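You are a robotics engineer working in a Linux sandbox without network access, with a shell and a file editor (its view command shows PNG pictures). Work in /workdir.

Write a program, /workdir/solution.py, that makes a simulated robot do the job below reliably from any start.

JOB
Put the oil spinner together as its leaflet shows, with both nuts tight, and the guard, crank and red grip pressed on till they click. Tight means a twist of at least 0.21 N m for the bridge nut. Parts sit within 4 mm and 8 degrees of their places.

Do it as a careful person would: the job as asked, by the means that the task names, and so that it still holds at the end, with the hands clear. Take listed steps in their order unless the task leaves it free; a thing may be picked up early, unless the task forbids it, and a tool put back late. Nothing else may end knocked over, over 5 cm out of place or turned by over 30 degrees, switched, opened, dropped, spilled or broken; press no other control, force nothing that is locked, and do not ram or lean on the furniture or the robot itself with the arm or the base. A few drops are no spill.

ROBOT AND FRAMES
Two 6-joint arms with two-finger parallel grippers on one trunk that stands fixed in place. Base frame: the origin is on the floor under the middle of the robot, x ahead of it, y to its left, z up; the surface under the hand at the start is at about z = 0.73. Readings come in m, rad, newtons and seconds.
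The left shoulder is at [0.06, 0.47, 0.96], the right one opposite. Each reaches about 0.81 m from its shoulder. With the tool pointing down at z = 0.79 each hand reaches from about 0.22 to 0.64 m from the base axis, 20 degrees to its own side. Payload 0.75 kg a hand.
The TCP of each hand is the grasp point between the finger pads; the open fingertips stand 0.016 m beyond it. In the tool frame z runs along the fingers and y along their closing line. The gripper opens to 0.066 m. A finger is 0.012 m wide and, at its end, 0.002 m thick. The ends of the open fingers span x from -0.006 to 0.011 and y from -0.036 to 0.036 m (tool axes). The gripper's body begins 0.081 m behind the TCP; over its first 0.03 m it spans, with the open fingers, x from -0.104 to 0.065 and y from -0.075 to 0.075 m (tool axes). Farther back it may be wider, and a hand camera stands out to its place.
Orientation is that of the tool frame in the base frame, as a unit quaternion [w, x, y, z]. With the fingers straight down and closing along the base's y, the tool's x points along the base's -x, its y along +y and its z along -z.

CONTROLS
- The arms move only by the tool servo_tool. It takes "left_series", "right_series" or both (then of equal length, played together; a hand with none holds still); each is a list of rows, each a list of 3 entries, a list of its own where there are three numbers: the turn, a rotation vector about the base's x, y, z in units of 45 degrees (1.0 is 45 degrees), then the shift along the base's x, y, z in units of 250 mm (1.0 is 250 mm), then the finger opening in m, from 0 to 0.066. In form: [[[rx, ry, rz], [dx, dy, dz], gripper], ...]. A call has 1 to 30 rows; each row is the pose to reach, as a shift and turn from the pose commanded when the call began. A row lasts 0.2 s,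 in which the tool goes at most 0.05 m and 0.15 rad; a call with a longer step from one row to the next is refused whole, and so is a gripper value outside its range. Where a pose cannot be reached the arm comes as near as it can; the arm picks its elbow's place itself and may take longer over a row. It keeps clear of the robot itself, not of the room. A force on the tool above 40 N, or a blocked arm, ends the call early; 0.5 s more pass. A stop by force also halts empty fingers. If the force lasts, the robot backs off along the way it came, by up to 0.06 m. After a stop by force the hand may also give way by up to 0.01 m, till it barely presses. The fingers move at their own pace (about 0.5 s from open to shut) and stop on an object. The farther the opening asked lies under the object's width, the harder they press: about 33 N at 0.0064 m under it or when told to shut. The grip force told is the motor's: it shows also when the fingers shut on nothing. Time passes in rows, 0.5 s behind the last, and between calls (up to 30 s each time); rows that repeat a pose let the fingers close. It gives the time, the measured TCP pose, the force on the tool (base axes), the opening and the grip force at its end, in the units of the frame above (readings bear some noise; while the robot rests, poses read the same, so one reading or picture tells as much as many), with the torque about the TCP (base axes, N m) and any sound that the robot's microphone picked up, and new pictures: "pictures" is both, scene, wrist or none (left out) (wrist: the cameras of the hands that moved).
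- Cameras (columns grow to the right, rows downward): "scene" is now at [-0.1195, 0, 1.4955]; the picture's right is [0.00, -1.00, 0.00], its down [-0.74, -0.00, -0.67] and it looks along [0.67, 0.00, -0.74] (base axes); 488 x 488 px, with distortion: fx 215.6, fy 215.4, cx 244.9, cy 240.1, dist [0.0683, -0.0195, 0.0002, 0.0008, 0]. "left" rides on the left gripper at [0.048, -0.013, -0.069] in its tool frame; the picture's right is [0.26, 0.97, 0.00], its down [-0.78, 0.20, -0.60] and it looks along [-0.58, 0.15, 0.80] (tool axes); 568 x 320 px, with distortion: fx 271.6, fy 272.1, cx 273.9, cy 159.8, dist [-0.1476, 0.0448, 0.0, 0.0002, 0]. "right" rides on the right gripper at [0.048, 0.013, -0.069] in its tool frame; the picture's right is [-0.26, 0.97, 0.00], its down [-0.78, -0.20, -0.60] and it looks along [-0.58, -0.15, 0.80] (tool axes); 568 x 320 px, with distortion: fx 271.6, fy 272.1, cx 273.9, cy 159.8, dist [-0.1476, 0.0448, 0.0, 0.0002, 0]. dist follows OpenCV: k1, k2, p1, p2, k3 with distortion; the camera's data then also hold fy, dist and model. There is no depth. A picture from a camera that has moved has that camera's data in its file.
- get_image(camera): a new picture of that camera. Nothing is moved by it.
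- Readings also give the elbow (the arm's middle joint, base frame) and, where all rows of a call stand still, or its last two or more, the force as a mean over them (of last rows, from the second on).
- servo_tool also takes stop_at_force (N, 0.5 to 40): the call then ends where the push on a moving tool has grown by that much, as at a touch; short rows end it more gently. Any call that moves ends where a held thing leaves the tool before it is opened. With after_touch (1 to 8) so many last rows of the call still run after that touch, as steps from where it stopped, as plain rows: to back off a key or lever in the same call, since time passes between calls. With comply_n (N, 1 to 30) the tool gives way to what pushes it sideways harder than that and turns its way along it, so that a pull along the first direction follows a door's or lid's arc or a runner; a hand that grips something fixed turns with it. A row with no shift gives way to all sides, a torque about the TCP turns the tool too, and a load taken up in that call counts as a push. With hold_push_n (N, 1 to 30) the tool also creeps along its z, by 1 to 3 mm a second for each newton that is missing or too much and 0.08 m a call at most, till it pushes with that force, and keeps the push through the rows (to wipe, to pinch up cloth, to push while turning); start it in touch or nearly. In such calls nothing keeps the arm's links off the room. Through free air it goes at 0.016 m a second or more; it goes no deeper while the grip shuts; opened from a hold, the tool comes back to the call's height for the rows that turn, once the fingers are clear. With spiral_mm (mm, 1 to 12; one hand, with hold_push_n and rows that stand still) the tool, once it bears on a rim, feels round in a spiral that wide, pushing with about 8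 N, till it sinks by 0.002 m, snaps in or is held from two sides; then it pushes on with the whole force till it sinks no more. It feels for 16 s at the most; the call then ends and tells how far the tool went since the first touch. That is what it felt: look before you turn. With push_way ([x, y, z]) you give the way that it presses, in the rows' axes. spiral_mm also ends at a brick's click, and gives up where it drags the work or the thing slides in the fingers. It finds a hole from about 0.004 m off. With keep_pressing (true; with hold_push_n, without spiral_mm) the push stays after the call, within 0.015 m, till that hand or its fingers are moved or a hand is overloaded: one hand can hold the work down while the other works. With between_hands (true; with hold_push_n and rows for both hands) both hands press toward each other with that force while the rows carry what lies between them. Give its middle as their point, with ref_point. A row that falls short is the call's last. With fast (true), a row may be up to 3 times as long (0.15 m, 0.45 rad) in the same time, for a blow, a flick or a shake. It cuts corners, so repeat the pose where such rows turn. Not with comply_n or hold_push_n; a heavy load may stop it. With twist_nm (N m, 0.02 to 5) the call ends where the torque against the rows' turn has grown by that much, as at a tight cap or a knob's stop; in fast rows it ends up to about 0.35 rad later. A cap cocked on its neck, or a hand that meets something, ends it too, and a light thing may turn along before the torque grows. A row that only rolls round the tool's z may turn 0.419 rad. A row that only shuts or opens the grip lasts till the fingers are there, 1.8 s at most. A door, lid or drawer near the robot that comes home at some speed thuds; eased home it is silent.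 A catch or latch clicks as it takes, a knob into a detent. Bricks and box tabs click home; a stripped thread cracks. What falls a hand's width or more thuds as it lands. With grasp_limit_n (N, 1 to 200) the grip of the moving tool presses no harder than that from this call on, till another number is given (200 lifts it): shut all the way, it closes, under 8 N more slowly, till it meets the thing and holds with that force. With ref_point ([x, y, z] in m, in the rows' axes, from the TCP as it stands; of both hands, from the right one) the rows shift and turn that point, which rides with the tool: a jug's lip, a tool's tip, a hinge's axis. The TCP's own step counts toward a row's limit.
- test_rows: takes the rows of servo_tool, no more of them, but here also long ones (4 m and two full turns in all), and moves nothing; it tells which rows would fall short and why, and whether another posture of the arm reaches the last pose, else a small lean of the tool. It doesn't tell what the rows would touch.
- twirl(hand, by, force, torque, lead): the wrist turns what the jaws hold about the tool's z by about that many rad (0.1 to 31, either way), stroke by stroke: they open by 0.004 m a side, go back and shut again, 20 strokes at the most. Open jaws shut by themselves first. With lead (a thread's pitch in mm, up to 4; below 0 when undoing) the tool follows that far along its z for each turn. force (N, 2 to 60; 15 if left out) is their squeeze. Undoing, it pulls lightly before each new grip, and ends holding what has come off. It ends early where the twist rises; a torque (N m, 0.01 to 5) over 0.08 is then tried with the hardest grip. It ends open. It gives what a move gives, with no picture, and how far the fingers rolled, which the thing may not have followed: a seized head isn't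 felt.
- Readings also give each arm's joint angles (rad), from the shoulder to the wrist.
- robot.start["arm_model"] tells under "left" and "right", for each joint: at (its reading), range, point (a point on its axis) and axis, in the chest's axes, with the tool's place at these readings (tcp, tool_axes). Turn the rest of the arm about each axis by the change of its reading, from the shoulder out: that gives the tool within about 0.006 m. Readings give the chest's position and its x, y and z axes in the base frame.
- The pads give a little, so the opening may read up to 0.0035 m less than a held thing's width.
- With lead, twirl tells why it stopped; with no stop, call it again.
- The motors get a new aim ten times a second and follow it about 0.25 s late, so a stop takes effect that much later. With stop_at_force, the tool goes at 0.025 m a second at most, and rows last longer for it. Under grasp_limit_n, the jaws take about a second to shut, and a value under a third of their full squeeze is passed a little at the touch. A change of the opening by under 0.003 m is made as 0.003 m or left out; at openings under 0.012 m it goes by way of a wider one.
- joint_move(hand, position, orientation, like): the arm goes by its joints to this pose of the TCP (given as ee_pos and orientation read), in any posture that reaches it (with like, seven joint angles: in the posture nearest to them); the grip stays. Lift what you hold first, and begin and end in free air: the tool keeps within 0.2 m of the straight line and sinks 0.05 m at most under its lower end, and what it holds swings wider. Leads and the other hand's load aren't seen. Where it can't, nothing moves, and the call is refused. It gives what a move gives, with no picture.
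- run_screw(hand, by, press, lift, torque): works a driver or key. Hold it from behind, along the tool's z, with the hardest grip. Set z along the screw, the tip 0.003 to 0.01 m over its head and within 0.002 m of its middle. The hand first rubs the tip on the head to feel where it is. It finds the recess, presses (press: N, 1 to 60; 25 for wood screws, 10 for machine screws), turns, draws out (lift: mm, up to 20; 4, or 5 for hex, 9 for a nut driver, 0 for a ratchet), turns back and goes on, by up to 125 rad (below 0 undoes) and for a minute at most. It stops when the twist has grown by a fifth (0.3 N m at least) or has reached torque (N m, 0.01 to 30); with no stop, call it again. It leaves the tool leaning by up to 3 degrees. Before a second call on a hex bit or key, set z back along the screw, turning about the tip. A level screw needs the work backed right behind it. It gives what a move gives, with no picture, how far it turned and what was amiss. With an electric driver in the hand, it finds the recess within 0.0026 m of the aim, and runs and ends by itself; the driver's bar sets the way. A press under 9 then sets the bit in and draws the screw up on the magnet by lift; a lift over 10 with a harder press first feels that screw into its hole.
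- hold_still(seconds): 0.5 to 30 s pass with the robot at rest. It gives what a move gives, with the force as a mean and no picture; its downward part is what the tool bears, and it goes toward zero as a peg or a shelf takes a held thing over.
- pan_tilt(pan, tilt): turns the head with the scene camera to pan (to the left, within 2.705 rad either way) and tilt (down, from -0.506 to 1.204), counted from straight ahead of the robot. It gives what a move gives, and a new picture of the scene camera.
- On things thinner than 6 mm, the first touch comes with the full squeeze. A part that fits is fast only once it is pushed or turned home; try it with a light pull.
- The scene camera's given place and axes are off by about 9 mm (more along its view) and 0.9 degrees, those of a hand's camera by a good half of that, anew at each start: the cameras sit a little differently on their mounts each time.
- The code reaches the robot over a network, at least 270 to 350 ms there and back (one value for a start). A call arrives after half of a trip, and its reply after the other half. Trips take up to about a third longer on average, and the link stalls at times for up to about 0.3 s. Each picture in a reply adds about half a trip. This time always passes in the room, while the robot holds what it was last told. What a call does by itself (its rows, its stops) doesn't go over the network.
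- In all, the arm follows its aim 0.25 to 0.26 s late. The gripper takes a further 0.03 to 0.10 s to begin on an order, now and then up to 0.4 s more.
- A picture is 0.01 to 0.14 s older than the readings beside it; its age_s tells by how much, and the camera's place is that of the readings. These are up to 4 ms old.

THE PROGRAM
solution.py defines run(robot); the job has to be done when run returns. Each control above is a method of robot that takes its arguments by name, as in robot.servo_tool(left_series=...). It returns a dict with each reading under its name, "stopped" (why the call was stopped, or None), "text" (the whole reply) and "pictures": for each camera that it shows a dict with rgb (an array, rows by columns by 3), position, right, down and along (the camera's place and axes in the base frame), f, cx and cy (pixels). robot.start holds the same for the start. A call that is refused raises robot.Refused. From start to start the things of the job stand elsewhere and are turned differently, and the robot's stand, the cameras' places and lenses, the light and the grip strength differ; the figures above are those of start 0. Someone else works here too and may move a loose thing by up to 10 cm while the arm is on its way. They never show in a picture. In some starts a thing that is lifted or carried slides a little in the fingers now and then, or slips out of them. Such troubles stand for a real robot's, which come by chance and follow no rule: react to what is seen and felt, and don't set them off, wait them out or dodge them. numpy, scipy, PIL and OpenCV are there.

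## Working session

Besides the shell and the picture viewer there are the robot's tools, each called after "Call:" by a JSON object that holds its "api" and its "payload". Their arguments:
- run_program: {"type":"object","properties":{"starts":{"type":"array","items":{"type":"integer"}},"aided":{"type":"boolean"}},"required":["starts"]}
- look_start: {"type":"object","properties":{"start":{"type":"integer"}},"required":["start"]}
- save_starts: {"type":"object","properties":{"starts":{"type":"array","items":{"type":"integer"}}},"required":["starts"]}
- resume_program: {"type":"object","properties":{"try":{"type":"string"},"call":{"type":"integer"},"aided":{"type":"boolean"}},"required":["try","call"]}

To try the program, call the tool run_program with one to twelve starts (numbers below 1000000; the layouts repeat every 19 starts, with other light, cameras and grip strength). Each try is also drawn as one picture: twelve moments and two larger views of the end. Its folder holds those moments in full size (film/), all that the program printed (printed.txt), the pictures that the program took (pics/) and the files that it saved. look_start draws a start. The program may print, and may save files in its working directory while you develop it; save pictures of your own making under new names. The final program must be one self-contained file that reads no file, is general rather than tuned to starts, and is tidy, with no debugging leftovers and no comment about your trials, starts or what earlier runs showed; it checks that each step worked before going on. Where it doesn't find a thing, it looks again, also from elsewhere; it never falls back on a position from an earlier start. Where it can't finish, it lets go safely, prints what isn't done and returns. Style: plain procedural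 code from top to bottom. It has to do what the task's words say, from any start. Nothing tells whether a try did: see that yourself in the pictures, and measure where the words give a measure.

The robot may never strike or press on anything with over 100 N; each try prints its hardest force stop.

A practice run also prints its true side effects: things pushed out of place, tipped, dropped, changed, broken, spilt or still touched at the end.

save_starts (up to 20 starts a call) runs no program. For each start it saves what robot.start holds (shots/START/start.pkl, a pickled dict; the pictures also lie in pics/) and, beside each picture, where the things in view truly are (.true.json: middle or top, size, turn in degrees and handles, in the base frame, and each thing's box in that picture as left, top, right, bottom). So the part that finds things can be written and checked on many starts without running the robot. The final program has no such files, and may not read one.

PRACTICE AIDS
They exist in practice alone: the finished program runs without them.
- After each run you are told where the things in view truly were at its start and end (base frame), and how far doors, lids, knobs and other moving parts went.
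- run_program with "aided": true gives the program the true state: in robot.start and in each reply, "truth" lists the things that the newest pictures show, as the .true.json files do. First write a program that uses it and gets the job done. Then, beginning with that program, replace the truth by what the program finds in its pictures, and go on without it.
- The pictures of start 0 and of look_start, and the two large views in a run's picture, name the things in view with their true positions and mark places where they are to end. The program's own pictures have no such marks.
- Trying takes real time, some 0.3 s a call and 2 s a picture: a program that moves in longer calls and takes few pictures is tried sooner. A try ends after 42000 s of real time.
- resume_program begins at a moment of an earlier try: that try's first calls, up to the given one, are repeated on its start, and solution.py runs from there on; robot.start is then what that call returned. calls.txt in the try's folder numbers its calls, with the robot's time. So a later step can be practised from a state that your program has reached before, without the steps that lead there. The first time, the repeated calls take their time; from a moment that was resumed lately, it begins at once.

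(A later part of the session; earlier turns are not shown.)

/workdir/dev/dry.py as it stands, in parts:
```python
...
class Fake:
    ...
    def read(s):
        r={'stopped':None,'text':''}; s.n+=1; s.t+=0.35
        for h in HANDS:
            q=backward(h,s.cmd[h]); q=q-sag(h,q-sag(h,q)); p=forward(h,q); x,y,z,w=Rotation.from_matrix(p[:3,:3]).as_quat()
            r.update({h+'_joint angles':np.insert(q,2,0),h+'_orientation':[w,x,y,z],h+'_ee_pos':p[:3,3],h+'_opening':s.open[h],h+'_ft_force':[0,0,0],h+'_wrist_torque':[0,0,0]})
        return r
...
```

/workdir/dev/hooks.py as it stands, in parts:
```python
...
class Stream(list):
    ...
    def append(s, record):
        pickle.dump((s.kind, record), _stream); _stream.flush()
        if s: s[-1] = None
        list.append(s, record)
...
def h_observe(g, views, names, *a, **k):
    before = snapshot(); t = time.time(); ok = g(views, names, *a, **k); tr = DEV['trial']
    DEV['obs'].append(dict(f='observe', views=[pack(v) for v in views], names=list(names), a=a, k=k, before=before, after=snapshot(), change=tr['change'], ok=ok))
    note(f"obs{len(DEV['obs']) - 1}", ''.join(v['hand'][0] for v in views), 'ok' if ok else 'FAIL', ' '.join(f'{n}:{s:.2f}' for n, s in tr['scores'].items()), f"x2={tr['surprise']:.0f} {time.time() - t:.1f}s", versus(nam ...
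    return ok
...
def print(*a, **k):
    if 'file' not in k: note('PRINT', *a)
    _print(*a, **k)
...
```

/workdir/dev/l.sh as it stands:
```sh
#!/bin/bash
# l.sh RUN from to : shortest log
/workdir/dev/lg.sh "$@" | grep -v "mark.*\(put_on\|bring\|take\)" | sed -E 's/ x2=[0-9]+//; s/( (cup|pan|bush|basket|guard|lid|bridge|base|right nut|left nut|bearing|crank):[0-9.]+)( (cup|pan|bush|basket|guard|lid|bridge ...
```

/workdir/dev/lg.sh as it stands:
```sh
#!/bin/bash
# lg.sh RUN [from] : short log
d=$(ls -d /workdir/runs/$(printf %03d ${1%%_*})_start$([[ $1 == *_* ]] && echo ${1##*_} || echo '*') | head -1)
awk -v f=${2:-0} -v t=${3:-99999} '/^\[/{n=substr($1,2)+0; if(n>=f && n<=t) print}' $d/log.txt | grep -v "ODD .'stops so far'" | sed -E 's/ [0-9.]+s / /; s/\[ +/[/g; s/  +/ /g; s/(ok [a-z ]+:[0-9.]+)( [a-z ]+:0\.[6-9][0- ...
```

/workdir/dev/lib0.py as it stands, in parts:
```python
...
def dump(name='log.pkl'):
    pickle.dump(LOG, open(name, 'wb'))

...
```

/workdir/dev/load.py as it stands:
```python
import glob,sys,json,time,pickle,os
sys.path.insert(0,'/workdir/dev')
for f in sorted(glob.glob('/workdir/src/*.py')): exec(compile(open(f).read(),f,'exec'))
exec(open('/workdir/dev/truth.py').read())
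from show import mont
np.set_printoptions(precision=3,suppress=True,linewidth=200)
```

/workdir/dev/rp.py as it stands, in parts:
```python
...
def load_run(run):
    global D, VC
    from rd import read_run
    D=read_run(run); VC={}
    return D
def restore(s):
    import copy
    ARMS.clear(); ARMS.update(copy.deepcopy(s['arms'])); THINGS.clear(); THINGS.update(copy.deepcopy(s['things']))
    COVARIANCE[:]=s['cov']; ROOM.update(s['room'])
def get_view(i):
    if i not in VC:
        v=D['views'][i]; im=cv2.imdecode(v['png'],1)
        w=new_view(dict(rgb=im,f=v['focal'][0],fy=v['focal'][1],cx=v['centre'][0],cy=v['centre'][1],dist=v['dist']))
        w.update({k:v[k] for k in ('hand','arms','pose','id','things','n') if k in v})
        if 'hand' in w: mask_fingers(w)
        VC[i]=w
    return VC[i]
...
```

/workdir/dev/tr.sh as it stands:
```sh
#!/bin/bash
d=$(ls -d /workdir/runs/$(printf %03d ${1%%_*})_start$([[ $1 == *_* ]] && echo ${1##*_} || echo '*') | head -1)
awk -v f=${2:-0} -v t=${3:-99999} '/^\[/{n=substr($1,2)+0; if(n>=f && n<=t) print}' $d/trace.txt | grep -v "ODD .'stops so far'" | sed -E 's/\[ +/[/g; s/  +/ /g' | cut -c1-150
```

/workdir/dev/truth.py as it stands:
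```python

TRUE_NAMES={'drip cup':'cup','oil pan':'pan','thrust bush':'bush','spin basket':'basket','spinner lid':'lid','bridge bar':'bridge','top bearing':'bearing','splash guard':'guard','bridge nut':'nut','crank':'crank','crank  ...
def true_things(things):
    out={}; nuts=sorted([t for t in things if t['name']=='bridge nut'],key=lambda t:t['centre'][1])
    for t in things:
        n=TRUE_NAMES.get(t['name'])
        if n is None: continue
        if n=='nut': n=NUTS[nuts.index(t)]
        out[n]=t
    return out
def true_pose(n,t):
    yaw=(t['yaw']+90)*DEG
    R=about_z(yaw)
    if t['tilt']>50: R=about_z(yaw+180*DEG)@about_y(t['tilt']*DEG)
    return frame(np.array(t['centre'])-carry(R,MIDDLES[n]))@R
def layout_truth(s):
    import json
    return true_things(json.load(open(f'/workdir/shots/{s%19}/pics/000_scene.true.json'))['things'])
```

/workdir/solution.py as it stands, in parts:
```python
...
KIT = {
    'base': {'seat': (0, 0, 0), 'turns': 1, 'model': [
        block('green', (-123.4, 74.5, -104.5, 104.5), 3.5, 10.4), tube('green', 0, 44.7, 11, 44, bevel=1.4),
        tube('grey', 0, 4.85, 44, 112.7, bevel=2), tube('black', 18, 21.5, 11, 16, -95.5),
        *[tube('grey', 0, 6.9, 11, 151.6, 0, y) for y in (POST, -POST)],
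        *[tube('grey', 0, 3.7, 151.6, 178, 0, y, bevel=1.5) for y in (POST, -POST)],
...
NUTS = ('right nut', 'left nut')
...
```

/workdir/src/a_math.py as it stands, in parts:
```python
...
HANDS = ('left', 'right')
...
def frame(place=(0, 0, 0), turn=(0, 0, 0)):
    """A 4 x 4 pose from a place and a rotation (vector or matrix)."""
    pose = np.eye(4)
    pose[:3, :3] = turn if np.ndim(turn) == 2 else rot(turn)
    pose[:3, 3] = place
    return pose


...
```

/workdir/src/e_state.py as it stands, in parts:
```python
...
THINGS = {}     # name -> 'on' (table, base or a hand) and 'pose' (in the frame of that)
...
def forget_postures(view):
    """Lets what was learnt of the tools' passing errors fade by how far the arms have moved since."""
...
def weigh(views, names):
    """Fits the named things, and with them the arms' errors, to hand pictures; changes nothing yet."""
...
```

```bash
cd /workdir && cat dev/zoom.py dev/rp.py dev/refine.py; n=1013; dev/tr.sh 28_43 $((n+20)) $((n+60))
```

```text
# zoom.py RUN cols scale size thing x,y,z obs[:viewindex]...  (prefix b = before, r = raw)
import sys; A=sys.argv[1:]; __name__='z'
exec(open('/workdir/dev/rp.py').read())
ims=[]; s=float(A[2]); size=int(A[3]); pt=np.array(eval(A[5]))*MM; cur=None
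for a in A[6:]:
    run=A[0]
    if '/' in a: run,a=a.split('/')
    if run!=cur: load_run(run); cur=run
    a,_,k=a.partition(':'); o=D['obs'][int(a.lstrip('br'))]; restore(o['before' if a[0]=='b' else 'after'])
    for i in (o['views'] if not k else [o['views'][int(k)]]):
        v=get_view(i); im=draw(v,[A[4]],s,'',0,lines=a[0]!='r')[::-1,::-1]
        tools={h:tool_pose(h,v['arms'][h]) for h in HANDS}
        c=project(v,carry(inverse(camera_pose(v))@pose_of(A[4],tools),pt))*s
        im=np.ascontiguousarray(cv2.getRectSubPix(np.ascontiguousarray(im),(size,size),tuple(np.round(c)+0.5*(size%2==0)))[::-1,::-1])
        cv2.putText(im,f'{run} {a} v{i}',(3,12),0,0.45,(0,255,255),1); ims.append(im)
mont(ims,int(A[1]))
# replay helpers for dev.pkl
exec(open('/workdir/dev/load.py').read())
np.set_printoptions(precision=1,suppress=True,linewidth=200)
def load_run(run):
    global D, VC
    from rd import read_run
    D=read_run(run); VC={}
    return D
def restore(s):
    import copy
    ARMS.clear(); ARMS.update(copy.deepcopy(s['arms'])); THINGS.clear(); THINGS.update(copy.deepcopy(s['things']))
    COVARIANCE[:]=s['cov']; ROOM.update(s['room'])
def get_view(i):
    if i not in VC:
        v=D['views'][i]; im=cv2.imdecode(v['png'],1)
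        w=new_view(dict(rgb=im,f=v['focal'][0],fy=v['focal'][1],cx=v['centre'][0],cy=v['centre'][1],dist=v['dist']))
        w.update({k:v[k] for k in ('hand','arms','pose','id','things','n') if k in v})
        if 'hand' in w: mask_fingers(w)
        VC[i]=w
    return VC[i]
def draw(view,names=None,s=1.5,label='',crop=None,gam=0.75,lines=True):
    im=(255*(view['image'][...,::-1]/255.)**gam).astype(np.uint8)
    im=cv2.resize(im,None,fx=s,fy=s,interpolation=cv2.INTER_CUBIC if s>=1 else cv2.INTER_AREA)
    eye=inverse(camera_pose(view))
    tools={h:tool_pose(h,view['arms'][h]) for h in HANDS} if 'arms' in view else None
    ns=list(THINGS); items=[(view,KIT[n]['model'],1) for n in ns]; poses=[eye@pose_of(n,tools) for n in ns]
    if tools:
        o=OTHER[view['hand']]; ns.append(o); items.append((view,fingers(view['arms'][o]['opening'])+HAND_BODY,1)); poses.append(eye@tools[o])
    if lines:
      for n,e in zip(ns,visible_edges(items,poses,3)):
        for p in e['pixel']:
            u,v=np.round((p+0.5)*s-0.5).astype(int); k=1 if s<2.5 else 2
            im[v:v+k,u:u+k]=(255,0,255) if names and n in names else (255,255,0)
    if crop:
        c=project(view,carry(eye@pose_of(names[0],tools),MIDDLES[names[0]]))*s
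        im=cv2.getRectSubPix(im,(crop,crop),tuple(np.round(c)+0.5*(crop%2==0)))
    if 'hand' in view: im=np.ascontiguousarray(im[::-1,::-1])
    cv2.putText(im,label,(3,12),0,0.45,(0,255,255),1)
    return im
if __name__=='__main__':
    # rp.py RUN cols scale crop obs...   (obs: N after, bN before, rN raw, vN view id with the last state)
    load_run(sys.argv[1]); cols=int(sys.argv[2]); s=float(sys.argv[3]); crop=int(sys.argv[4]); ims=[]
    for a in sys.argv[5:]:
        if a[0]=='v':
            i=int(a[1:]); os_=[o for o in D['obs'] if max(o['views'])>=i] or D['obs'][-1:]
            restore(os_[0]['after']); ims.append(draw(get_view(i),os_[0]['names'],s,a,0,lines=False)); continue
        o=D['obs'][int(a.lstrip('br'))]; restore(o['before' if a[0]=='b' else 'after'])
        for i in o['views']: ims.append(draw(get_view(i),o['names'],s,f"{a} v{i} {o['names'][0]}",crop,lines=a[0]!='r'))
    mont(ims,cols)
# shape refinement: Gauss-Newton on shape parameters with a free pose for each picture
import sys; A=sys.argv[1:]; __name__='z'
exec(open('/workdir/dev/rp.py').read())
def collect(name,picks):
    out=[]
    for run,ids in picks:
        load_run(run)
        for i in ids:
            o=D['obs'][i]; restore(o['after'])
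            for k in o['views']:
                v=get_view(k); tools={h:tool_pose(h,v['arms'][h]) for h in HANDS}; eye=inverse(camera_pose(v))
                if THINGS[name]['on'] in HANDS and THINGS[name]['on']!=v['hand'] and name!='pan': continue
                out.append((v,eye@pose_of(name,tools)))
    return out
def refine(name,make,p0,data,step=0.3,rounds=3,turn=1.0):
    p=np.array(p0,float)
    def score(p,adopt=False):
        model=make(*p); tot=[]
        for n,(v,pose) in enumerate(data):
            if adopt:
                f=lambda x:[nudged(pose,x[:3]*.7*MM,x[3:]*turn*DEG,carry(pose,MIDDLES[name]))]
                pose=f(fit([(v,model,1)],f,6)[0])[0]; data[n]=(v,pose); v['maps'].clear()
            e=visible_edges([(v,model,1)],[pose],1.5)[0]; off,clear=nearest_edges(v,e,2)
            tot.append((e['weight']*clear*np.exp(-.15*off**2)).sum()/e['weight'].sum())
        return np.array(tot)
    for r in range(rounds):
        for k in range(len(p)):
            c=[p+np.eye(len(p))[k]*d*step for d in (0,-1,1,-2,2,-4,4)]; p=max(c,key=lambda q:score(q).mean())
        s=score(p,True); print(np.round(p,2).tolist(),np.round(s*100).astype(int)); step*=.6
    return p
def show(name,model,data,pt,s,size,cols):
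    ims=[]
    for v,pose in data:
        im=cv2.resize((255*(v['image'][...,::-1]/255.)**.7).astype(np.uint8),None,fx=s,fy=s,interpolation=cv2.INTER_CUBIC)
        for p in visible_edges([(v,model,1)],[pose],3)[0]['pixel']:
            u,w=np.round((p+0.5)*s-0.5).astype(int); im[w:w+2,u:u+2]=(255,0,255)
        c=project(v,carry(pose,np.array(pt)*MM))*s
        ims.append(np.ascontiguousarray(cv2.getRectSubPix(im,(size,size),tuple(np.round(c)+.5))[::-1,::-1]))
    mont(ims,cols)
[1034] >> slide_on bearing
[1035] l glide want [2.1 -0.6 -7.6] miss [-0.6 -0.3 0.4] 0.3d z=196.0 F [-3.7 4.4 -0.8] 
[1038] l settle want [0.6 0.3 -3.9] miss [-1.2 1.8 -3.8] 0.4d z=188.3 F [-8.5 9.3 -3.4] 
[1039] l settle want [1.2 -1.8 3.8] miss [0.2 0.3 0.0] 0.2d z=192.1 F [-4.6 4.9 -1.6] 
[1040] l feed want [0.0 0.0 -3.0] miss [0.4 0.2 -2.2] 0.2d z=186.9 F [10.9 -12.3 0.1] 
[1041] l feed want [-0.1 -0.3 -4.0] miss [1.1 -1.3 3.5] 0.6d z=186.5 F [2.4 -1.7 2.2] 
[1042] l feed want [-1.0 0.9 -2.0] miss [0.6 -0.7 1.3] 0.5d z=185.7 F [-7.4 6.7 0.3] push 3 bearing[420, -21, 935]T1
[1043] l feed want [-0.6 0.7 -2.0] miss [0.4 -0.8 1.6] 0.3d z=185.3 F [-6.4 7.9 5.3] push 6 bearing[420, -21, 934]T1
[1044] l feed want [-0.4 0.8 -2.0] miss [-0.2 -0.0 0.8] 0.1d z=184.1 F [6.7 -7.8 9.6] push 9 bearing[419, -20, 933]T1
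[1047] l glide want [-0.3 0.1 11.5] miss [0.1 1.2 -1.4] 0.4d z=194.1 F [-8.2 9.0 -8.9] 
[1048] l settle want [-0.1 -1.2 0.4] miss [0.2 1.3 -0.4] 0.4d z=194.2 F [-2.0 2.9 -5.2] 
[1049] l settle want [-0.2 -1.3 0.4] miss [0.2 1.3 -0.4] 0.4d z=194.2 F [-4.1 4.4 -5.2] 
[1052] l settle want [-0.3 -1.3 -2.0] miss [0.6 -0.5 2.1] 0.2d z=194.1 F [5.3 -4.3 -1.8] 
[1053] l settle want [-0.6 0.5 -2.1] miss [0.1 -0.6 -0.6] 0.2d z=191.5 F [0.6 -1.1 -2.3] 
[1054] l feed want [0.1 0.4 -3.0] miss [0.2 0.1 -1.3] 0.2d z=187.2 F [2.6 -2.0 -0.3] 
[1055] l feed want [0.0 0.0 -4.0] miss [0.3 0.0 3.1] 0.3d z=186.3 F [0.9 -0.6 0.5] 
[1056] l feed want [-0.2 0.1 -2.0] miss [-0.1 0.3 -0.1] 0.1d z=184.2 F [-4.8 6.6 4.1] push 3 bearing[420, -20, 933]T1
[1057] l feed want [0.0 0.0 -3.0] miss [0.6 -1.1 3.0] 0.4d z=184.3 F [-0.4 -0.3 1.3] 
[1058] l feed want [-0.6 0.7 -2.0] miss [0.7 -0.9 1.9] 0.3d z=184.1 F [0.3 0.9 8.2] push 3 bearing[420, -21, 933]T1
[1059] l feed want [-0.7 0.8 -2.0] miss [0.3 -0.9 1.5] 0.4d z=183.6 F [2.1 -1.5 9.7] push 6 bearing[420, -21, 933]T1
[1060] l feed want [-0.3 0.8 -2.0] miss [-0.0 0.8 1.2] 0.2d z=182.8 F [-3.9 6.2 8.8] push 9 bearing[419, -20, 932]T0
[1063] l glide want [-0.1 -0.6 12.7] miss [-0.4 2.0 -2.8] 0.5d z=192.8 F [-9.4 10.4 -10.2] 
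[1064] l settle want [0.4 -2.0 1.8] miss [0.0 0.9 -1.6] 0.4d z=193.0 F [-10.5 12.5 -9.1] 
[1067] l settle want [1.1 -0.7 -0.7] miss [-0.5 -0.5 -3.4] 0.3d z=188.6 F [5.9 -6.6 0.0] 
[1068] l settle want [0.5 0.5 3.4] miss [0.3 -0.5 -1.3] 0.1d z=190.8 F [6.5 -6.8 -2.7] 
[1069] l feed want [0.0 0.0 -3.0] miss [0.3 0.1 -2.8] 0.1d z=185.0 F [5.5 -6.2 -1.2] 
[1070] l feed want [0.0 0.0 -4.0] miss [-0.2 -0.7 1.9] 0.4d z=182.9 F [-1.2 2.0 0.9] 
[1071] l feed want [0.0 0.0 -5.0] miss [0.4 -1.6 4.4] 0.6d z=182.3 F [4.7 -3.0 9.0] 
[1072] l feed want [-0.2 0.9 -2.0] miss [-0.4 0.1 1.8] 0.4d z=182.0 F [-7.6 9.5 -1.1] push 3 bearing[421, -21, 932]T4
[1073] l feed want [0.0 0.0 -2.0] miss [-0.4 0.4 2.0] 0.2d z=182.0 F [7.8 -8.9 6.3] push 6 bearing[420, -21, 931]T4
```

```bash
cd /workdir && export OMP_NUM_THREADS=1; grep "basket:" runs/028_start42/log.txt | head -8 | cut -c1-120; grep "basket:" runs/028_start43/log.txt | head -8 | cut -c1-120; cat dev/load.py | head -30
```

```text
[51] obs19 r ok basket:0.71 x2=0 0.4s basket@table [ 315.8 -233.9  796.9] tilt 0.1 | err [-2.2  1.1 -0.1] T0 Y0
[51] obs20 r ok basket:0.72 x2=1 0.4s basket@table [ 315.6 -233.8  796.9] tilt 0.1 | err [-2.4  1.2 -0.1] T0 Y0
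[493] obs126 r ok basket:0.70 x2=1 0.2s basket@table [ 315.8 -234.7  796.9] tilt 0.1 | err [-2.2  0.3 -0.1] T0 Y0
[495] obs127 r ok basket:0.68 x2=1 0.1s basket@table [ 315.5 -234.6  796.9] tilt 0.1 | err [-2.5  0.4 -0.1] T0 Y0
[499] obs128 r ok basket:0.66 x2=1 0.2s basket@table [ 315.4 -234.4  796.9] tilt 0.1 | err [-2.6  0.6 -0.1] T0 Y0
[505] obs129 r ok basket:0.59 x2=1 0.3s basket@right [ 313.2 -235.6  826. ] tilt 0.8 | err [-3.8  1.4 -0. ] T0 Y0
[510] obs130 lr ok basket:0.62 base:0.69 pan:0.75 cup:0.40 bush:0.60 x2=2 1.1s basket@right [484.5 -30.8 925.3] tilt 0.4
[513] obs131 lr ok basket:0.63 base:0.69 pan:0.74 cup:0.40 bush:0.34 x2=1 1.2s basket@right [483.5 -30.9 916.7] tilt 0.1
[51] obs19 r ok basket:0.80 x2=0 0.4s basket@table [ 266.1 -235.5  797. ] tilt 0.1 | err [-1.9 -0.5 -0. ] T0 Y0
[51] obs20 r ok basket:0.79 x2=1 0.4s basket@table [ 265.9 -235.5  797. ] tilt 0.2 | err [-2.1 -0.5 -0. ] T0 Y0
[426] obs109 r ok basket:0.76 x2=1 0.1s basket@table [ 265.5 -236.1  796.9] tilt 0.2 | err [-1.5 -1.1 -0.1] T0 Y0
[428] obs110 r ok basket:0.75 x2=1 0.1s basket@table [ 265.3 -235.8  796.9] tilt 0.2 | err [-1.7 -0.8 -0.1] T0 Y0
[432] obs111 r ok basket:0.73 x2=0 0.2s basket@table [ 265.2 -235.9  796.9] tilt 0.1 | err [-1.8 -0.9 -0.1] T0 Y0
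[437] obs112 r ok basket:0.73 x2=0 0.3s basket@right [ 264.5 -236.1  827. ] tilt 0.1 | err [-2.5 -0.1 -0. ] T0 Y0
[442] obs113 lr ok basket:0.70 base:0.78 cup:0.34 bush:0.37 pan:0.79 x2=3 1.3s basket@right [416.6 -21.6 918.3] tilt 0.2
[446] obs114 lr ok basket:0.71 base:0.78 cup:0.34 bush:0.32 pan:0.79 x2=1 1.2s basket@right [416.  -20.4 915.4] tilt 0.1
import glob,sys,json,time,pickle,os
sys.path.insert(0,'/workdir/dev')
for f in sorted(glob.glob('/workdir/src/*.py')): exec(compile(open(f).read(),f,'exec'))
exec(open('/workdir/dev/truth.py').read())
from show import mont
np.set_printoptions(precision=3,suppress=True,linewidth=200)
```

```bash
cd /workdir && export OMP_NUM_THREADS=1; python dev/zoom.py 28_43 4 4 300 basket 0,0,110 r110 r111 r112 28_42/r127 28_42/r128 28_42/r129 28_42/r219:1 28_42/r221:1
```

```text
(no output)
```

View /workdir/tmp/v.png

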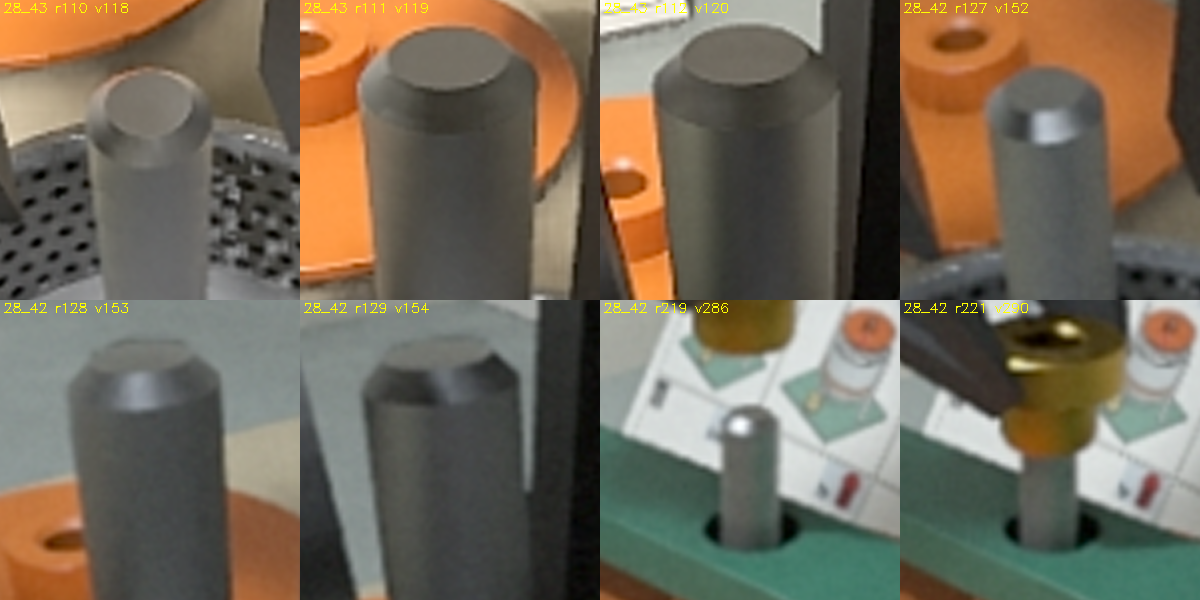

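```bash
cd /workdir && n=$(grep "install bridge" runs/028_start53/log.txt | head -1 | sed -E 's/^\[([0-9]+)\].*/\1/'); grep -n "bridge" runs/028_start53/log.txt | head -5 | cut -c1-170; dev/l.sh 28_53 $n $((n+60)) | head -30; grep MOVED runs/028_start53/log.txt | cut -c1-120
```

```text
22:[51] obs21 spot bridge 21.1s 0.91[340. -34.] 0.62[340.   2.] 0.59[340. -62.] 0.54[340.  30.]
23:[55] obs22 recognise 0.93 1.3s bridge@table [339.3 -33.3 744. ] tilt 0.0 yaw -0.5 | err [ 1.3 -3.3  0. ] T0 Y0
24:[55] obs23 r ok bridge:0.92 x2=0 0.3s bridge@table [339.  -33.3 744. ] tilt 0.0 yaw -0.6 | err [ 1.  -3.3  0. ] T0 Y0
25:[55] obs24 r ok bridge:0.91 x2=0 0.3s bridge@table [339.1 -33.3 744. ] tilt 0.1 yaw -0.6 | err [ 1.1 -3.3  0. ] T0 Y0
192:[565] mark45 >> install bridge
[565] obs134 lr ok lid:0.80 lid@base [533.8 -34.1 873.6] tilt 0.1 | err [0.8 -5.1 -0.4] T0 Y-21
[565] mark45 >> install bridge
[565] PLAN bridge right seat | s 0.6 az -90 slant 40 at [339.1 -33.2 738.0] | s 0.6 az -91 slant 40 at [534.0 -34.0 889.6] 0.0s
[570] obs135 r FAIL bridge:0.37 bridge@table [339.1 -33.2 744. ] tilt 0.0 yaw -0.6 | err [1.1 -3.2 -0. ] T0 Y0
[570] PRINT bridge: the bridge is not where it was; looking again
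[570] mark47 >> recover bridge
[574] obs136 spot bridge 0.90[340. -34.] 0.63[340. -6.] 0.59[340. -62.] 0.58[340. 22.]
[578] obs137 recognise 0.94 bridge@table [339.7 -33.4 744. ] tilt 0.0 yaw -0.5 | err [1.7 -3.4 0. ] T0 Y0
[578] obs138 r ok bridge:0.81 bridge@table [339.3 -33.4 744. ] tilt 0.0 yaw -0.6 | err [1.3 -3.4 0. ] T0 Y0
[578] obs139 r ok bridge:0.92 bridge@table [339.4 -33.6 744. ] tilt 0.0 yaw -0.5 | err [1.4 -3.6 -0. ] T0 Y0
[578] PLAN bridge right seat | s 0.6 az -90 slant 40 at [339.4 -33.6 738.0] | s 0.6 az -91 slant 40 at [534.0 -34.0 889.6] 0.0s
[580] obs140 r FAIL bridge:0.35 bridge@table [339.4 -33.6 744. ] tilt 0.0 yaw -0.5 | err [1.4 -3.6 -0. ] T0 Y0
[580] PRINT bridge: the bridge is not where it was; looking again
[580] mark49 >> recover bridge
[584] obs141 spot bridge 0.90[340. -34.] 0.63[340. 2.] 0.59[340. -62.] 0.57[340. 30.]
[588] obs142 recognise 0.93 bridge@table [339.7 -33.1 744. ] tilt 0.0 yaw -0.5 | err [1.7 -3.1 0. ] T0 Y0
[588] obs143 r ok bridge:0.82 bridge@table [339.3 -33.3 744. ] tilt 0.0 yaw -0.5 | err [1.3 -3.3 0. ] T0 Y0
[588] obs144 r ok bridge:0.91 bridge@table [339.5 -33.5 744. ] tilt 0.1 yaw -0.5 | err [1.5 -3.5 -0. ] T0 Y0
[588] PLAN bridge right seat | s 0.6 az -90 slant 40 at [339.5 -33.5 738.0] | s 0.6 az -91 slant 40 at [534.0 -34.0 889.6] 0.0s
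[590] obs145 r FAIL bridge:0.35 bridge@table [339.5 -33.5 744. ] tilt 0.1 yaw -0.5 | err [1.5 -3.5 -0. ] T0 Y0
[590] PRINT bridge: the bridge is not where it was; looking again
[590] mark51 >> recover bridge
[594] obs146 spot bridge 0.90[340. -34.] 0.63[340. 2.] 0.60[340. -62.] 0.55[340. 30.]
[598] obs147 recognise 0.93 bridge@table [340. -33.5 744. ] tilt 0.0 yaw -0.6 | err [2. -3.5 0. ] T0 Y0
[598] obs148 r ok bridge:0.81 bridge@table [339.7 -33.4 744. ] tilt 0.0 yaw -0.5 | err [1.7 -3.4 0. ] T0 Y0
[598] obs149 r ok bridge:0.91 bridge@table [339.7 -33.7 744. ] tilt 0.1 yaw -0.6 | err [1.7 -3.7 -0. ] T0 Y0
[598] PLAN bridge right seat | s 0.6 az -90 slant 40 at [339.7 -33.7 738.0] | s 0.6 az -91 slant 40 at [534.0 -34.0 889.6] 0.0s
[600] obs150 r FAIL bridge:0.38 bridge@table [339.7 -33.7 744. ] tilt 0.1 yaw -0.6 | err [1.7 -3.7 -0. ] T0 Y0
[600] PRINT bridge: the bridge is not where it was; looking again
[600] mark53 >> recover bridge
[78] MOVED crank [0.485, -0.388, 0.752] [0.556, -0.412, 0.752] tilt 0
[176] MOVED grip [0.467, -0.186, 0.757] [0.469, -0.187, 0.754] tilt 0
```

```bash
cd /workdir && export OMP_NUM_THREADS=1; python dev/rp.py 28_53 2 1 0 b135 b140; dev/l.sh 28_53 55 84; for s in 38 40 42 43 45 49 50; do echo == $s; grep "MOVED crank" runs/028_start$s/log.txt | cut -c1-120; done
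```

```text
[55] obs22 recognise 0.93 bridge@table [339.3 -33.3 744. ] tilt 0.0 yaw -0.5 | err [1.3 -3.3 0. ] T0 Y0
[55] obs23 r ok bridge:0.92 bridge@table [339. -33.3 744. ] tilt 0.0 yaw -0.6 | err [1. -3.3 0. ] T0 Y0
[55] obs24 r ok bridge:0.91 bridge@table [339.1 -33.3 744. ] tilt 0.1 yaw -0.6 | err [1.1 -3.3 0. ] T0 Y0
[55] obs25 spot guard 0.63[544. 190.] 0.44[384. 182.] 0.34[712. -586.] 0.33[348. -302.]
[61] obs26 recognise 0.78 guard@table [545.6 190.7 771. ] tilt 0.0 | err [2.6 -4.3 0. ] T0 Y0
[61] obs27 l ok guard:0.79 guard@table [546. 191. 770.9] tilt 0.1 | err [3. -4. -0.1] T0 Y0
[61] obs28 l ok guard:0.76 guard@table [545.7 190.9 770.9] tilt 0.2 | err [2.7 -4.1 -0.1] T0 Y0
[61] obs29 spot pan 0.62[364. 182.] 0.48[316. 302.] 0.44[712. -586.] 0.43[512. 182.]
[65] obs30 recognise 0.80 pan@table [376.1 195.4 752. ] tilt 0.0 yaw -90.8 | err [3.1 -2.6 0. ] T0 Y-90
[65] obs31 l ok pan:0.79 pan@table [376.2 195.5 752. ] tilt 0.1 yaw -91.3 | err [3.2 -2.5 0. ] T0 Y-90
[65] obs32 l ok pan:0.79 pan@table [376.1 195.5 752. ] tilt 0.0 yaw -91.1 | err [3.1 -2.5 0. ] T0 Y-90
[65] obs33 spot cup 0.74[316. 334.] 0.45[448. 438.] 0.44[380. -342.] 0.41[388. -450.]
[69] obs34 recognise 0.92 cup@table [314.2 328.9 751.5] tilt 0.0 | err [4.2 -2.1 0.5] T0 Y20
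[69] obs35 l ok cup:0.91 cup@table [313.9 328.7 751.4] tilt 0.1 | err [3.9 -2.3 0.4] T0 Y20
[69] obs36 l ok cup:0.89 cup@table [314.1 328.8 751.4] tilt 0.1 | err [4.1 -2.2 0.4] T0 Y20
[69] obs37 spot bearing 0.75[448. 430.] 0.52[388. -442.] 0.51[372. -338.] 0.43[312. 358.]
[73] obs38 recognise 0.80 bearing@table [448.2 438.6 740.4] tilt 180.0 | err [4.2 -4.4 0.4] T180 Y-81
[73] obs39 l ok bearing:0.81 bearing@table [448.4 438.6 740.4] tilt 180.0 | err [4.4 -4.4 0.4] T180 Y-81
[73] obs40 l ok bearing:0.75 bearing@table [448.3 438.8 740.4] tilt 180.0 | err [4.3 -4.2 0.4] T180 Y-81
[73] obs41 spot bush 0.90[440. 306.] 0.67[368. -334.] 0.56[700. 62.] 0.55[732. -154.]
[77] obs42 recognise 0.80 bush@table [439.3 306.3 745.1] tilt 0.0 | err [3.3 -3.7 0.1] T0 Y-44
[77] obs43 l ok bush:0.79 bush@table [439.3 306.3 745.1] tilt 0.0 | err [3.3 -3.7 0.1] T0 Y-44
[77] obs44 l ok bush:0.75 bush@table [439.3 306.4 745.1] tilt 0.1 | err [3.3 -3.6 0.1] T0 Y-44
[77] obs45 spot crank 0.88[484. -394.] 0.53[412. 466.] 0.53[528. -382.] 0.52[240. 42.]
[78] MOVED crank [0.485, -0.388, 0.752] [0.556, -0.412, 0.752] tilt 0
[81] obs46 recognise 0.09 crank@table [493.8 -384.6 752. ] tilt 0.0 yaw 168.7 | err [-62.2 27.4 0. ] T0 Y-179
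== 38
== 40
== 42
[82] MOVED crank [0.411, -0.404, 0.752] [0.317, -0.394, 0.752] tilt 0
== 43
== 45
== 49
== 50
```

View /workdir/tmp/v.png

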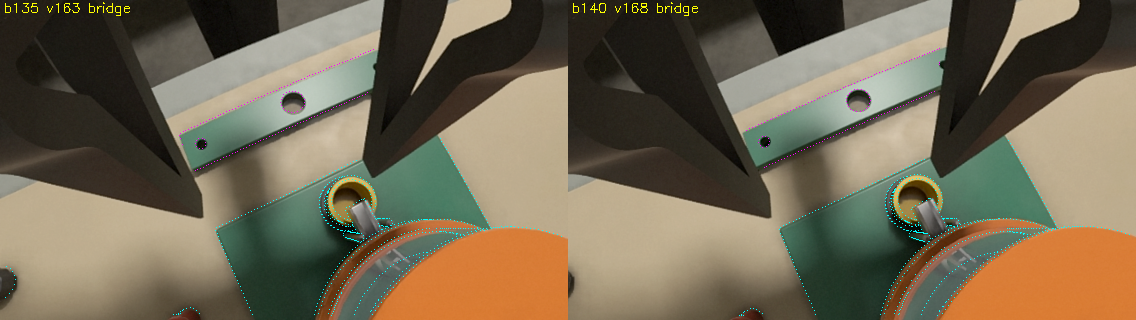

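```bash
cd /workdir && for s in 38 40 42 43 45 49 50 53; do echo == $s; dev/l.sh 28_$s | grep "FAIL\|PRINT" | awk '{k=$2 $3 $4 $5; sub(/obs[0-9]+/,"",k); gsub(/[0-9.]+/,"",k); if(c[k]++<2) print}' | cut -c1-135 | head -24; done
```

```text
== 38
[242] PRINT pan: the left arm stopped short: stopped in row 5 (left hand): the arm was blocked; the commanded pose is now the measured 
[245] PRINT pan: the pan sticks; looking again
[250] PRINT pan: the pan sticks; looking again
[1007] PRINT giving up: the guard does not go home
[1013] PRINT not done: guard, lid, bridge, right nut, left nut, bearing, crank, grip
== 40
[612] PRINT right nut: the right arm stopped short: stopped in row 19 (right hand): the held thing left the tool; the commanded pose is
[620] obs145 lr FAIL right nut:0.22 right nut@base [588.7 -68.2 916.8] tilt 0.1 | err [-66.3 54.8 171.8] T180 Y165
[631] PRINT right nut: no hand has room to take the right nut; looking again
[639] PRINT right nut: no hand has room to take the right nut; looking again
[679] PRINT giving up: the right nut does not go home
[682] PRINT not done: right nut, left nut, bearing, crank, grip
== 42
[313] PRINT cup: the cup does not go on; looking again
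[665] PRINT lid: the right arm stopped short: stopped in row 2 (right hand): the force on the tool passed its limit at 40 N (the readin
[1017] PRINT left nut: the left nut does not go on; looking again
[1249] PRINT bearing: the bearing does not go on; looking again
[1253] PRINT bearing: the bearing sticks; looking again
[1279] obs235 l FAIL bearing:0.32 bearing@table [358.5 190.1 748.4] tilt 0.0 | err [-3.5 2.1 0.4] T0 Y83
[1460] obs260 l FAIL bearing:0.32 bearing@table [356.6 193.4 748.4] tilt 0.0 | err [-3.4 2.4 0.4] T0 Y84
[1505] PRINT giving up: the bearing does not go home
[1508] PRINT not done: bearing, crank, grip
== 43
[290] obs90 lr FAIL pan:0.32 pan@left [417.7 -32.1 819.1] tilt 0.5 yaw 0.0 | err [-0.3 -5.1 23.1] T0 Y0
[290] PRINT pan: the pan is not to be seen at the base; looking again
[340] obs98 lr FAIL bush:0.34 bush@left [416.5 -19.8 803.5] tilt 0.1 | err [-2.5 0.2 -0.5] T2 Y-132
[340] PRINT bush: the bush is not to be seen at the base; looking again
[608] PRINT bridge: the right arm stopped short: out of reach; looking again
[629] PRINT bridge: the right arm stopped short: out of reach; looking again
[883] obs197 lr FAIL left nut:0.38 left nut@right [413.9 67.2 918.1] tilt 0.8 | err [-3.
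[883] PRINT left nut: the left nut is not to be seen at the base; looking again
[894] obs198 r FAIL left nut:0.37 left nut@right [479.8 -179.8 768.4] tilt 0.4 | err [-2.2 0.2 1.4] T1 Y-112
[1138] PRINT bearing: the bearing does not go on; looking again
[1306] PRINT bearing: the bearing does not go on; looking again
[1310] PRINT bearing: the left hand has no free way; looking again
[1310] PRINT bearing: the left hand has no free way; looking again
[1310] PRINT giving up: the left hand has no free way
[1310] PRINT while leaving off: the left hand has no free way
[1316] PRINT not done: bearing, crank, grip
== 45
[462] PRINT lid: the right arm stopped short: stopped in row 8 (right hand): the held thing left the tool; the commanded pose is now th
[652] obs160 l FAIL right nut:0.30 right nut@left [391.7 -0.8 775.3] tilt 0.2 | err [-2.3 0.2 0.3] T0 Y-176
[652] PRINT right nut: the right nut did not come along; looking again
[656] obs161 l FAIL right nut:0.37 right nut@left [391. -1.5 770.2] tilt 0.4 | err [-2. 0.5 0.2] T0 Y-176
[680] PRINT right nut: the right nut did not come along; looking again
[818] PRINT giving up: the right nut did not come along
[832] PRINT not done: right nut, left nut, bearing, crank, grip
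== 49
[260] PRINT pan: the left arm stopped short: stopped in row 4 (left hand): the force on the tool passed its limit at 40 N (the readings
[264] PRINT pan: the pan sticks; looking again
[722] PRINT right nut: the right arm stopped short: stopped in row 30 (right hand): the held thing left the tool; the commanded pose is
[729] obs156 lr FAIL right nut:0.40 right nut@base [490. -9.7 916.9] tilt 0.1 | err [2. 3.3 -0.1] T53 Y-147
[825] PRINT right nut: the right nut is not to be seen; looking again
[825] PRINT File "solution.py", line 1243, in spot
== 50
[118] obs66 r FAIL grip:0.38 grip@table [421.2 10.6 754.5] tilt 0.0 | err [1.2 -1.4 0.5] T0 Y-76
[118] PRINT grip: the grip did not stay where it was put; looking again
[227] obs89 l FAIL bush:0.47 bush@table [617.9 360.3 745.1] tilt 0.0 | err [3.9 0.3 0.1] T0 Y-103
[227] PRINT bush: the bush is not where it was; looking again
[287] obs103 lr FAIL bush:0.25 bush@left [585.8 20.7 802.8] tilt 0.3 | err [2.8 0.7 -0.2] T1 Y-64
[287] PRINT bush: the bush is not to be seen at the base; looking again
[635] obs153 r FAIL right nut:0.39 right nut@right [482.1 -404.6 774.6] tilt 0.3 | err [3.1 -0.6 0.6] T0 Y96
[635] PRINT right nut: the right nut did not come along; looking again
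[693] PRINT right nut: the right arm stopped short: stopped in row 5 (right hand): the arm was blocked; the commanded pose is now the m
[726] PRINT giving up: the right nut sticks
[737] PRINT not done: right nut, left nut, bearing, crank, grip
== 53
[570] obs135 r FAIL bridge:0.37 bridge@table [339.1 -33.2 744. ] tilt 0.0 yaw -0.6 | err [1.1 -3.2 -0. ] T0 Y0
[570] PRINT bridge: the bridge is not where it was; looking again
[580] obs140 r FAIL bridge:0.35 bridge@table [339.4 -33.6 744. ] tilt 0.0 yaw -0.5 | err [1.4 -3.6 -0. ] T0 Y0
[580] PRINT bridge: the bridge is not where it was; looking again
[638] PRINT giving up: the bridge does not go home
[641] PRINT not done: bridge, right nut, left nut, bearing, crank, grip
```

```bash
cd /workdir && cat > dev/t_score.py <<'E'
# t_score.py out RUN...: edge and colour shares of tracked things, where they are and where they are not
import sys; A=sys.argv[1:]; __name__='z'
exec(open('/workdir/dev/rp.py').read())
_fit=fit; LAST={}
def fit(items,*a):
    r=_fit(items,*a); LAST['m']=r[2]; LAST['items']=items; return r
def marks(name):
    return LAST['m'][[it[1] is KIT[name]['model'] and it[2]>0 for it in LAST['items']]].sum(0)
rng=np.random.default_rng(1); out=[]
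for run in A[1:]:
    load_run(run); seen={}
    for i,o in enumerate(D['obs']):
        if o['f']!='observe' or o['names'][0]=='base': continue
        name=o['names'][0]; restore(o['before']); on=THINGS[name]['on']; on='hand' if on in HANDS else on
        least=(o['a'] or [0.45])[0]
        key=(name,on,least,len(o['views'])); seen[key]=seen.get(key,0)+1
        if seen[key]>3 and o['ok']: continue
        views=[get_view(k) for k in o['views']]; forget_postures(views[-1])
        names=[n for n in o['names'] if n==name or n not in NUTS]
        t=weigh(views,names); out.append((run,i,name,on,least,len(views),1,*marks(name),t['surprise']))
        if on=='table':
            a=rng.uniform(0,7); THINGS[name]['pose']=frame(np.r_[np.cos(a),np.sin(a),0]*rng.uniform(.02,.05))@THINGS[name]['pose']
            try: t=weigh(views,names); out.append((run,i,name,on,least,len(views),0,*marks(name),t['surprise']))
            except Exception as e: print(run,i,repr(e))
        VC.clear()
    pickle.dump(out,open(A[0],'wb'))
E
export OMP_NUM_THREADS=1; (python dev/t_score.py tmp/s1.pkl 28_38 28_40 28_42 28_43 & python dev/t_score.py tmp/s2.pkl 28_45 28_49 28_50 28_53; wait)
```

```text
(no output)
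```

```bash
cd /workdir && cat > dev/t_score2.py <<'E'
import pickle,numpy as np
R=pickle.load(open('tmp/s1.pkl','rb'))+pickle.load(open('tmp/s2.pkl','rb'))
np.set_printoptions(precision=2,suppress=True,linewidth=200)
G={}
for r in R:
    n='nut' if 'nut' in r[2] else r[2]
    G.setdefault((n,r[3] if r[6] else 'NOT'),[]).append((r[8]/(r[7]+6),r[9]/(r[7]+1e-9),r[7],r[10]))
for k in sorted(G):
    a=np.array(G[k]); q=(0,10,50) if k[1]!='NOT' else (100,90,50)
    print(f'{k[0]:8}{k[1]:6}{len(a):4} edge',np.percentile(a[:,0],q),'col',np.percentile(a[:,1],q),'mix',np.percentile(a[:,0]*np.minimum(1,.7+.5*a[:,1]),q),'amt',np.percentile(a[:,2],(0,50)).astype(int),'x2',np.percentile(a[:,3],(50,100)).astype(int))
E
python dev/t_score2.py
```

```text
basket  NOT     40 edge [0.62 0.38 0.32] col [1.   1.   0.98] mix [0.62 0.38 0.32] amt [ 69 220] x2 [ 0 90]
basket  base     8 edge [0.69 0.74 0.77] col [1. 1. 1.] mix [0.69 0.74 0.77] amt [358 422] x2 [1 2]
basket  hand    32 edge [0.52 0.62 0.66] col [0.99 1.   1.  ] mix [0.52 0.62 0.66] amt [152 303] x2 [ 1 12]
basket  table   40 edge [0.58 0.67 0.73] col [0.97 0.99 1.  ] mix [0.58 0.67 0.73] amt [136 229] x2 [0 2]
bearing NOT     34 edge [0.73 0.27 0.13] col [0.78 0.32 0.  ] mix [0.73 0.2  0.09] amt [32 82] x2 [  0 103]
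bearing hand    12 edge [0.7  0.72 0.82] col [0.46 0.57 0.66] mix [0.7  0.72 0.82] amt [ 80 114] x2 [1 2]
bearing table   34 edge [0.64 0.7  0.79] col [0.18 0.22 0.83] mix [0.5  0.56 0.79] amt [70 91] x2 [0 2]
bridge  NOT     46 edge [0.9  0.68 0.36] col [0.99 0.87 0.37] mix [0.9  0.68 0.28] amt [ 92 159] x2 [ 3 92]
bridge  base     6 edge [0.91 0.91 0.92] col [0.65 0.68 0.74] mix [0.91 0.91 0.92] amt [236 284] x2 [1 3]
bridge  hand    24 edge [0.6  0.87 0.9 ] col [0.64 0.65 0.72] mix [0.6  0.87 0.9 ] amt [120 269] x2 [1 5]
bridge  table   46 edge [0.83 0.85 0.91] col [0.12 0.14 0.91] mix [0.64 0.65 0.91] amt [122 162] x2 [0 2]
bush    NOT     47 edge [0.81 0.34 0.13] col [1.   0.98 0.38] mix [0.81 0.32 0.1 ] amt [13 70] x2 [  0 120]
bush    base     8 edge [0.68 0.72 0.78] col [0.28 0.41 0.83] mix [0.57 0.65 0.78] amt [ 93 102] x2 [2 6]
bush    hand    36 edge [0.65 0.71 0.79] col [0.05 0.21 0.55] mix [0.52 0.61 0.75] amt [60 87] x2 [ 0 11]
bush    table   47 edge [0.67 0.75 0.8 ] col [0.35 0.54 0.88] mix [0.63 0.73 0.8 ] amt [60 77] x2 [0 2]
crank   NOT     16 edge [0.4  0.34 0.19] col [0.77 0.56 0.39] mix [0.37 0.32 0.17] amt [ 82 101] x2 [ 5 52]
crank   table   16 edge [0.73 0.77 0.81] col [0.78 0.86 0.94] mix [0.73 0.77 0.81] amt [ 99 109] x2 [0 1]
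cup     NOT     43 edge [0.89 0.27 0.17] col [0.86 0.36 0.17] mix [0.89 0.23 0.14] amt [ 58 101] x2 [ 0 95]
cup     base     8 edge [0.81 0.86 0.9 ] col [0.85 0.88 0.94] mix [0.81 0.86 0.9 ] amt [139 155] x2 [0 3]
cup     hand    34 edge [0.82 0.84 0.88] col [0.55 0.59 0.77] mix [0.82 0.84 0.88] amt [106 145] x2 [1 6]
cup     table   43 edge [0.8  0.84 0.87] col [0.66 0.75 0.88] mix [0.8  0.84 0.87] amt [ 98 116] x2 [0 2]
grip    NOT     63 edge [0.8  0.42 0.19] col [1.   0.46 0.  ] mix [0.8  0.37 0.13] amt [ 5 50] x2 [  2 107]
grip    hand    21 edge [0.65 0.73 0.81] col [0.27 0.35 0.6 ] mix [0.57 0.65 0.79] amt [31 61] x2 [0 2]
grip    table   63 edge [0.67 0.75 0.82] col [0.21 0.43 0.8 ] mix [0.57 0.72 0.82] amt [38 60] x2 [0 7]
guard   NOT     40 edge [0.77 0.35 0.25] col [0.75 0.51 0.44] mix [0.77 0.33 0.23] amt [342 565] x2 [  0 132]
guard   base    24 edge [0.54 0.61 0.74] col [0.78 0.8  0.91] mix [0.54 0.61 0.74] amt [349 454] x2 [3 6]
guard   hand    32 edge [0.56 0.71 0.75] col [0.58 0.6  0.64] mix [0.56 0.71 0.75] amt [339 644] x2 [2 8]
guard   table   40 edge [0.65 0.69 0.74] col [0.5  0.64 0.7 ] mix [0.65 0.69 0.74] amt [360 592] x2 [0 2]
lid     NOT     45 edge [0.9  0.62 0.16] col [1.   0.96 0.69] mix [0.9  0.61 0.16] amt [133 191] x2 [ 0 95]
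lid     base     7 edge [0.77 0.79 0.81] col [0.86 0.87 0.91] mix [0.77 0.79 0.81] amt [355 365] x2 [2 9]
lid     hand    32 edge [0.76 0.79 0.83] col [0.63 0.69 0.88] mix [0.76 0.79 0.83] amt [150 333] x2 [1 5]
lid     table   45 edge [0.74 0.78 0.84] col [0.85 0.97 1.  ] mix [0.74 0.78 0.84] amt [147 205] x2 [0 2]
nut     NOT     72 edge [0.84 0.37 0.16] col [0.87 0.55 0.13] mix [0.84 0.33 0.13] amt [12 96] x2 [  0 117]
nut     base    21 edge [0.4  0.81 0.87] col [0.17 0.32 0.6 ] mix [0.32 0.7  0.82] amt [105 136] x2 [ 0 48]
nut     hand    48 edge [0.48 0.59 0.87] col [0.37 0.44 0.58] mix [0.45 0.56 0.83] amt [ 97 130] x2 [ 0 12]
nut     table   72 edge [0.74 0.81 0.84] col [0.45 0.66 0.81] mix [0.74 0.81 0.84] amt [ 74 114] x2 [0 3]
pan     NOT     46 edge [0.35 0.31 0.19] col [1.   1.   0.99] mix [0.35 0.31 0.19] amt [150 229] x2 [ 1 40]
pan     base     8 edge [0.75 0.75 0.79] col [0.98 0.99 1.  ] mix [0.75 0.75 0.79] amt [370 388] x2 [ 2 67]
pan     hand    37 edge [0.22 0.69 0.76] col [0.96 1.   1.  ] mix [0.22 0.69 0.76] amt [141 332] x2 [ 1 25]
pan     table   46 edge [0.59 0.66 0.75] col [1. 1. 1.] mix [0.59 0.66 0.75] amt [185 248] x2 [0 2]
```

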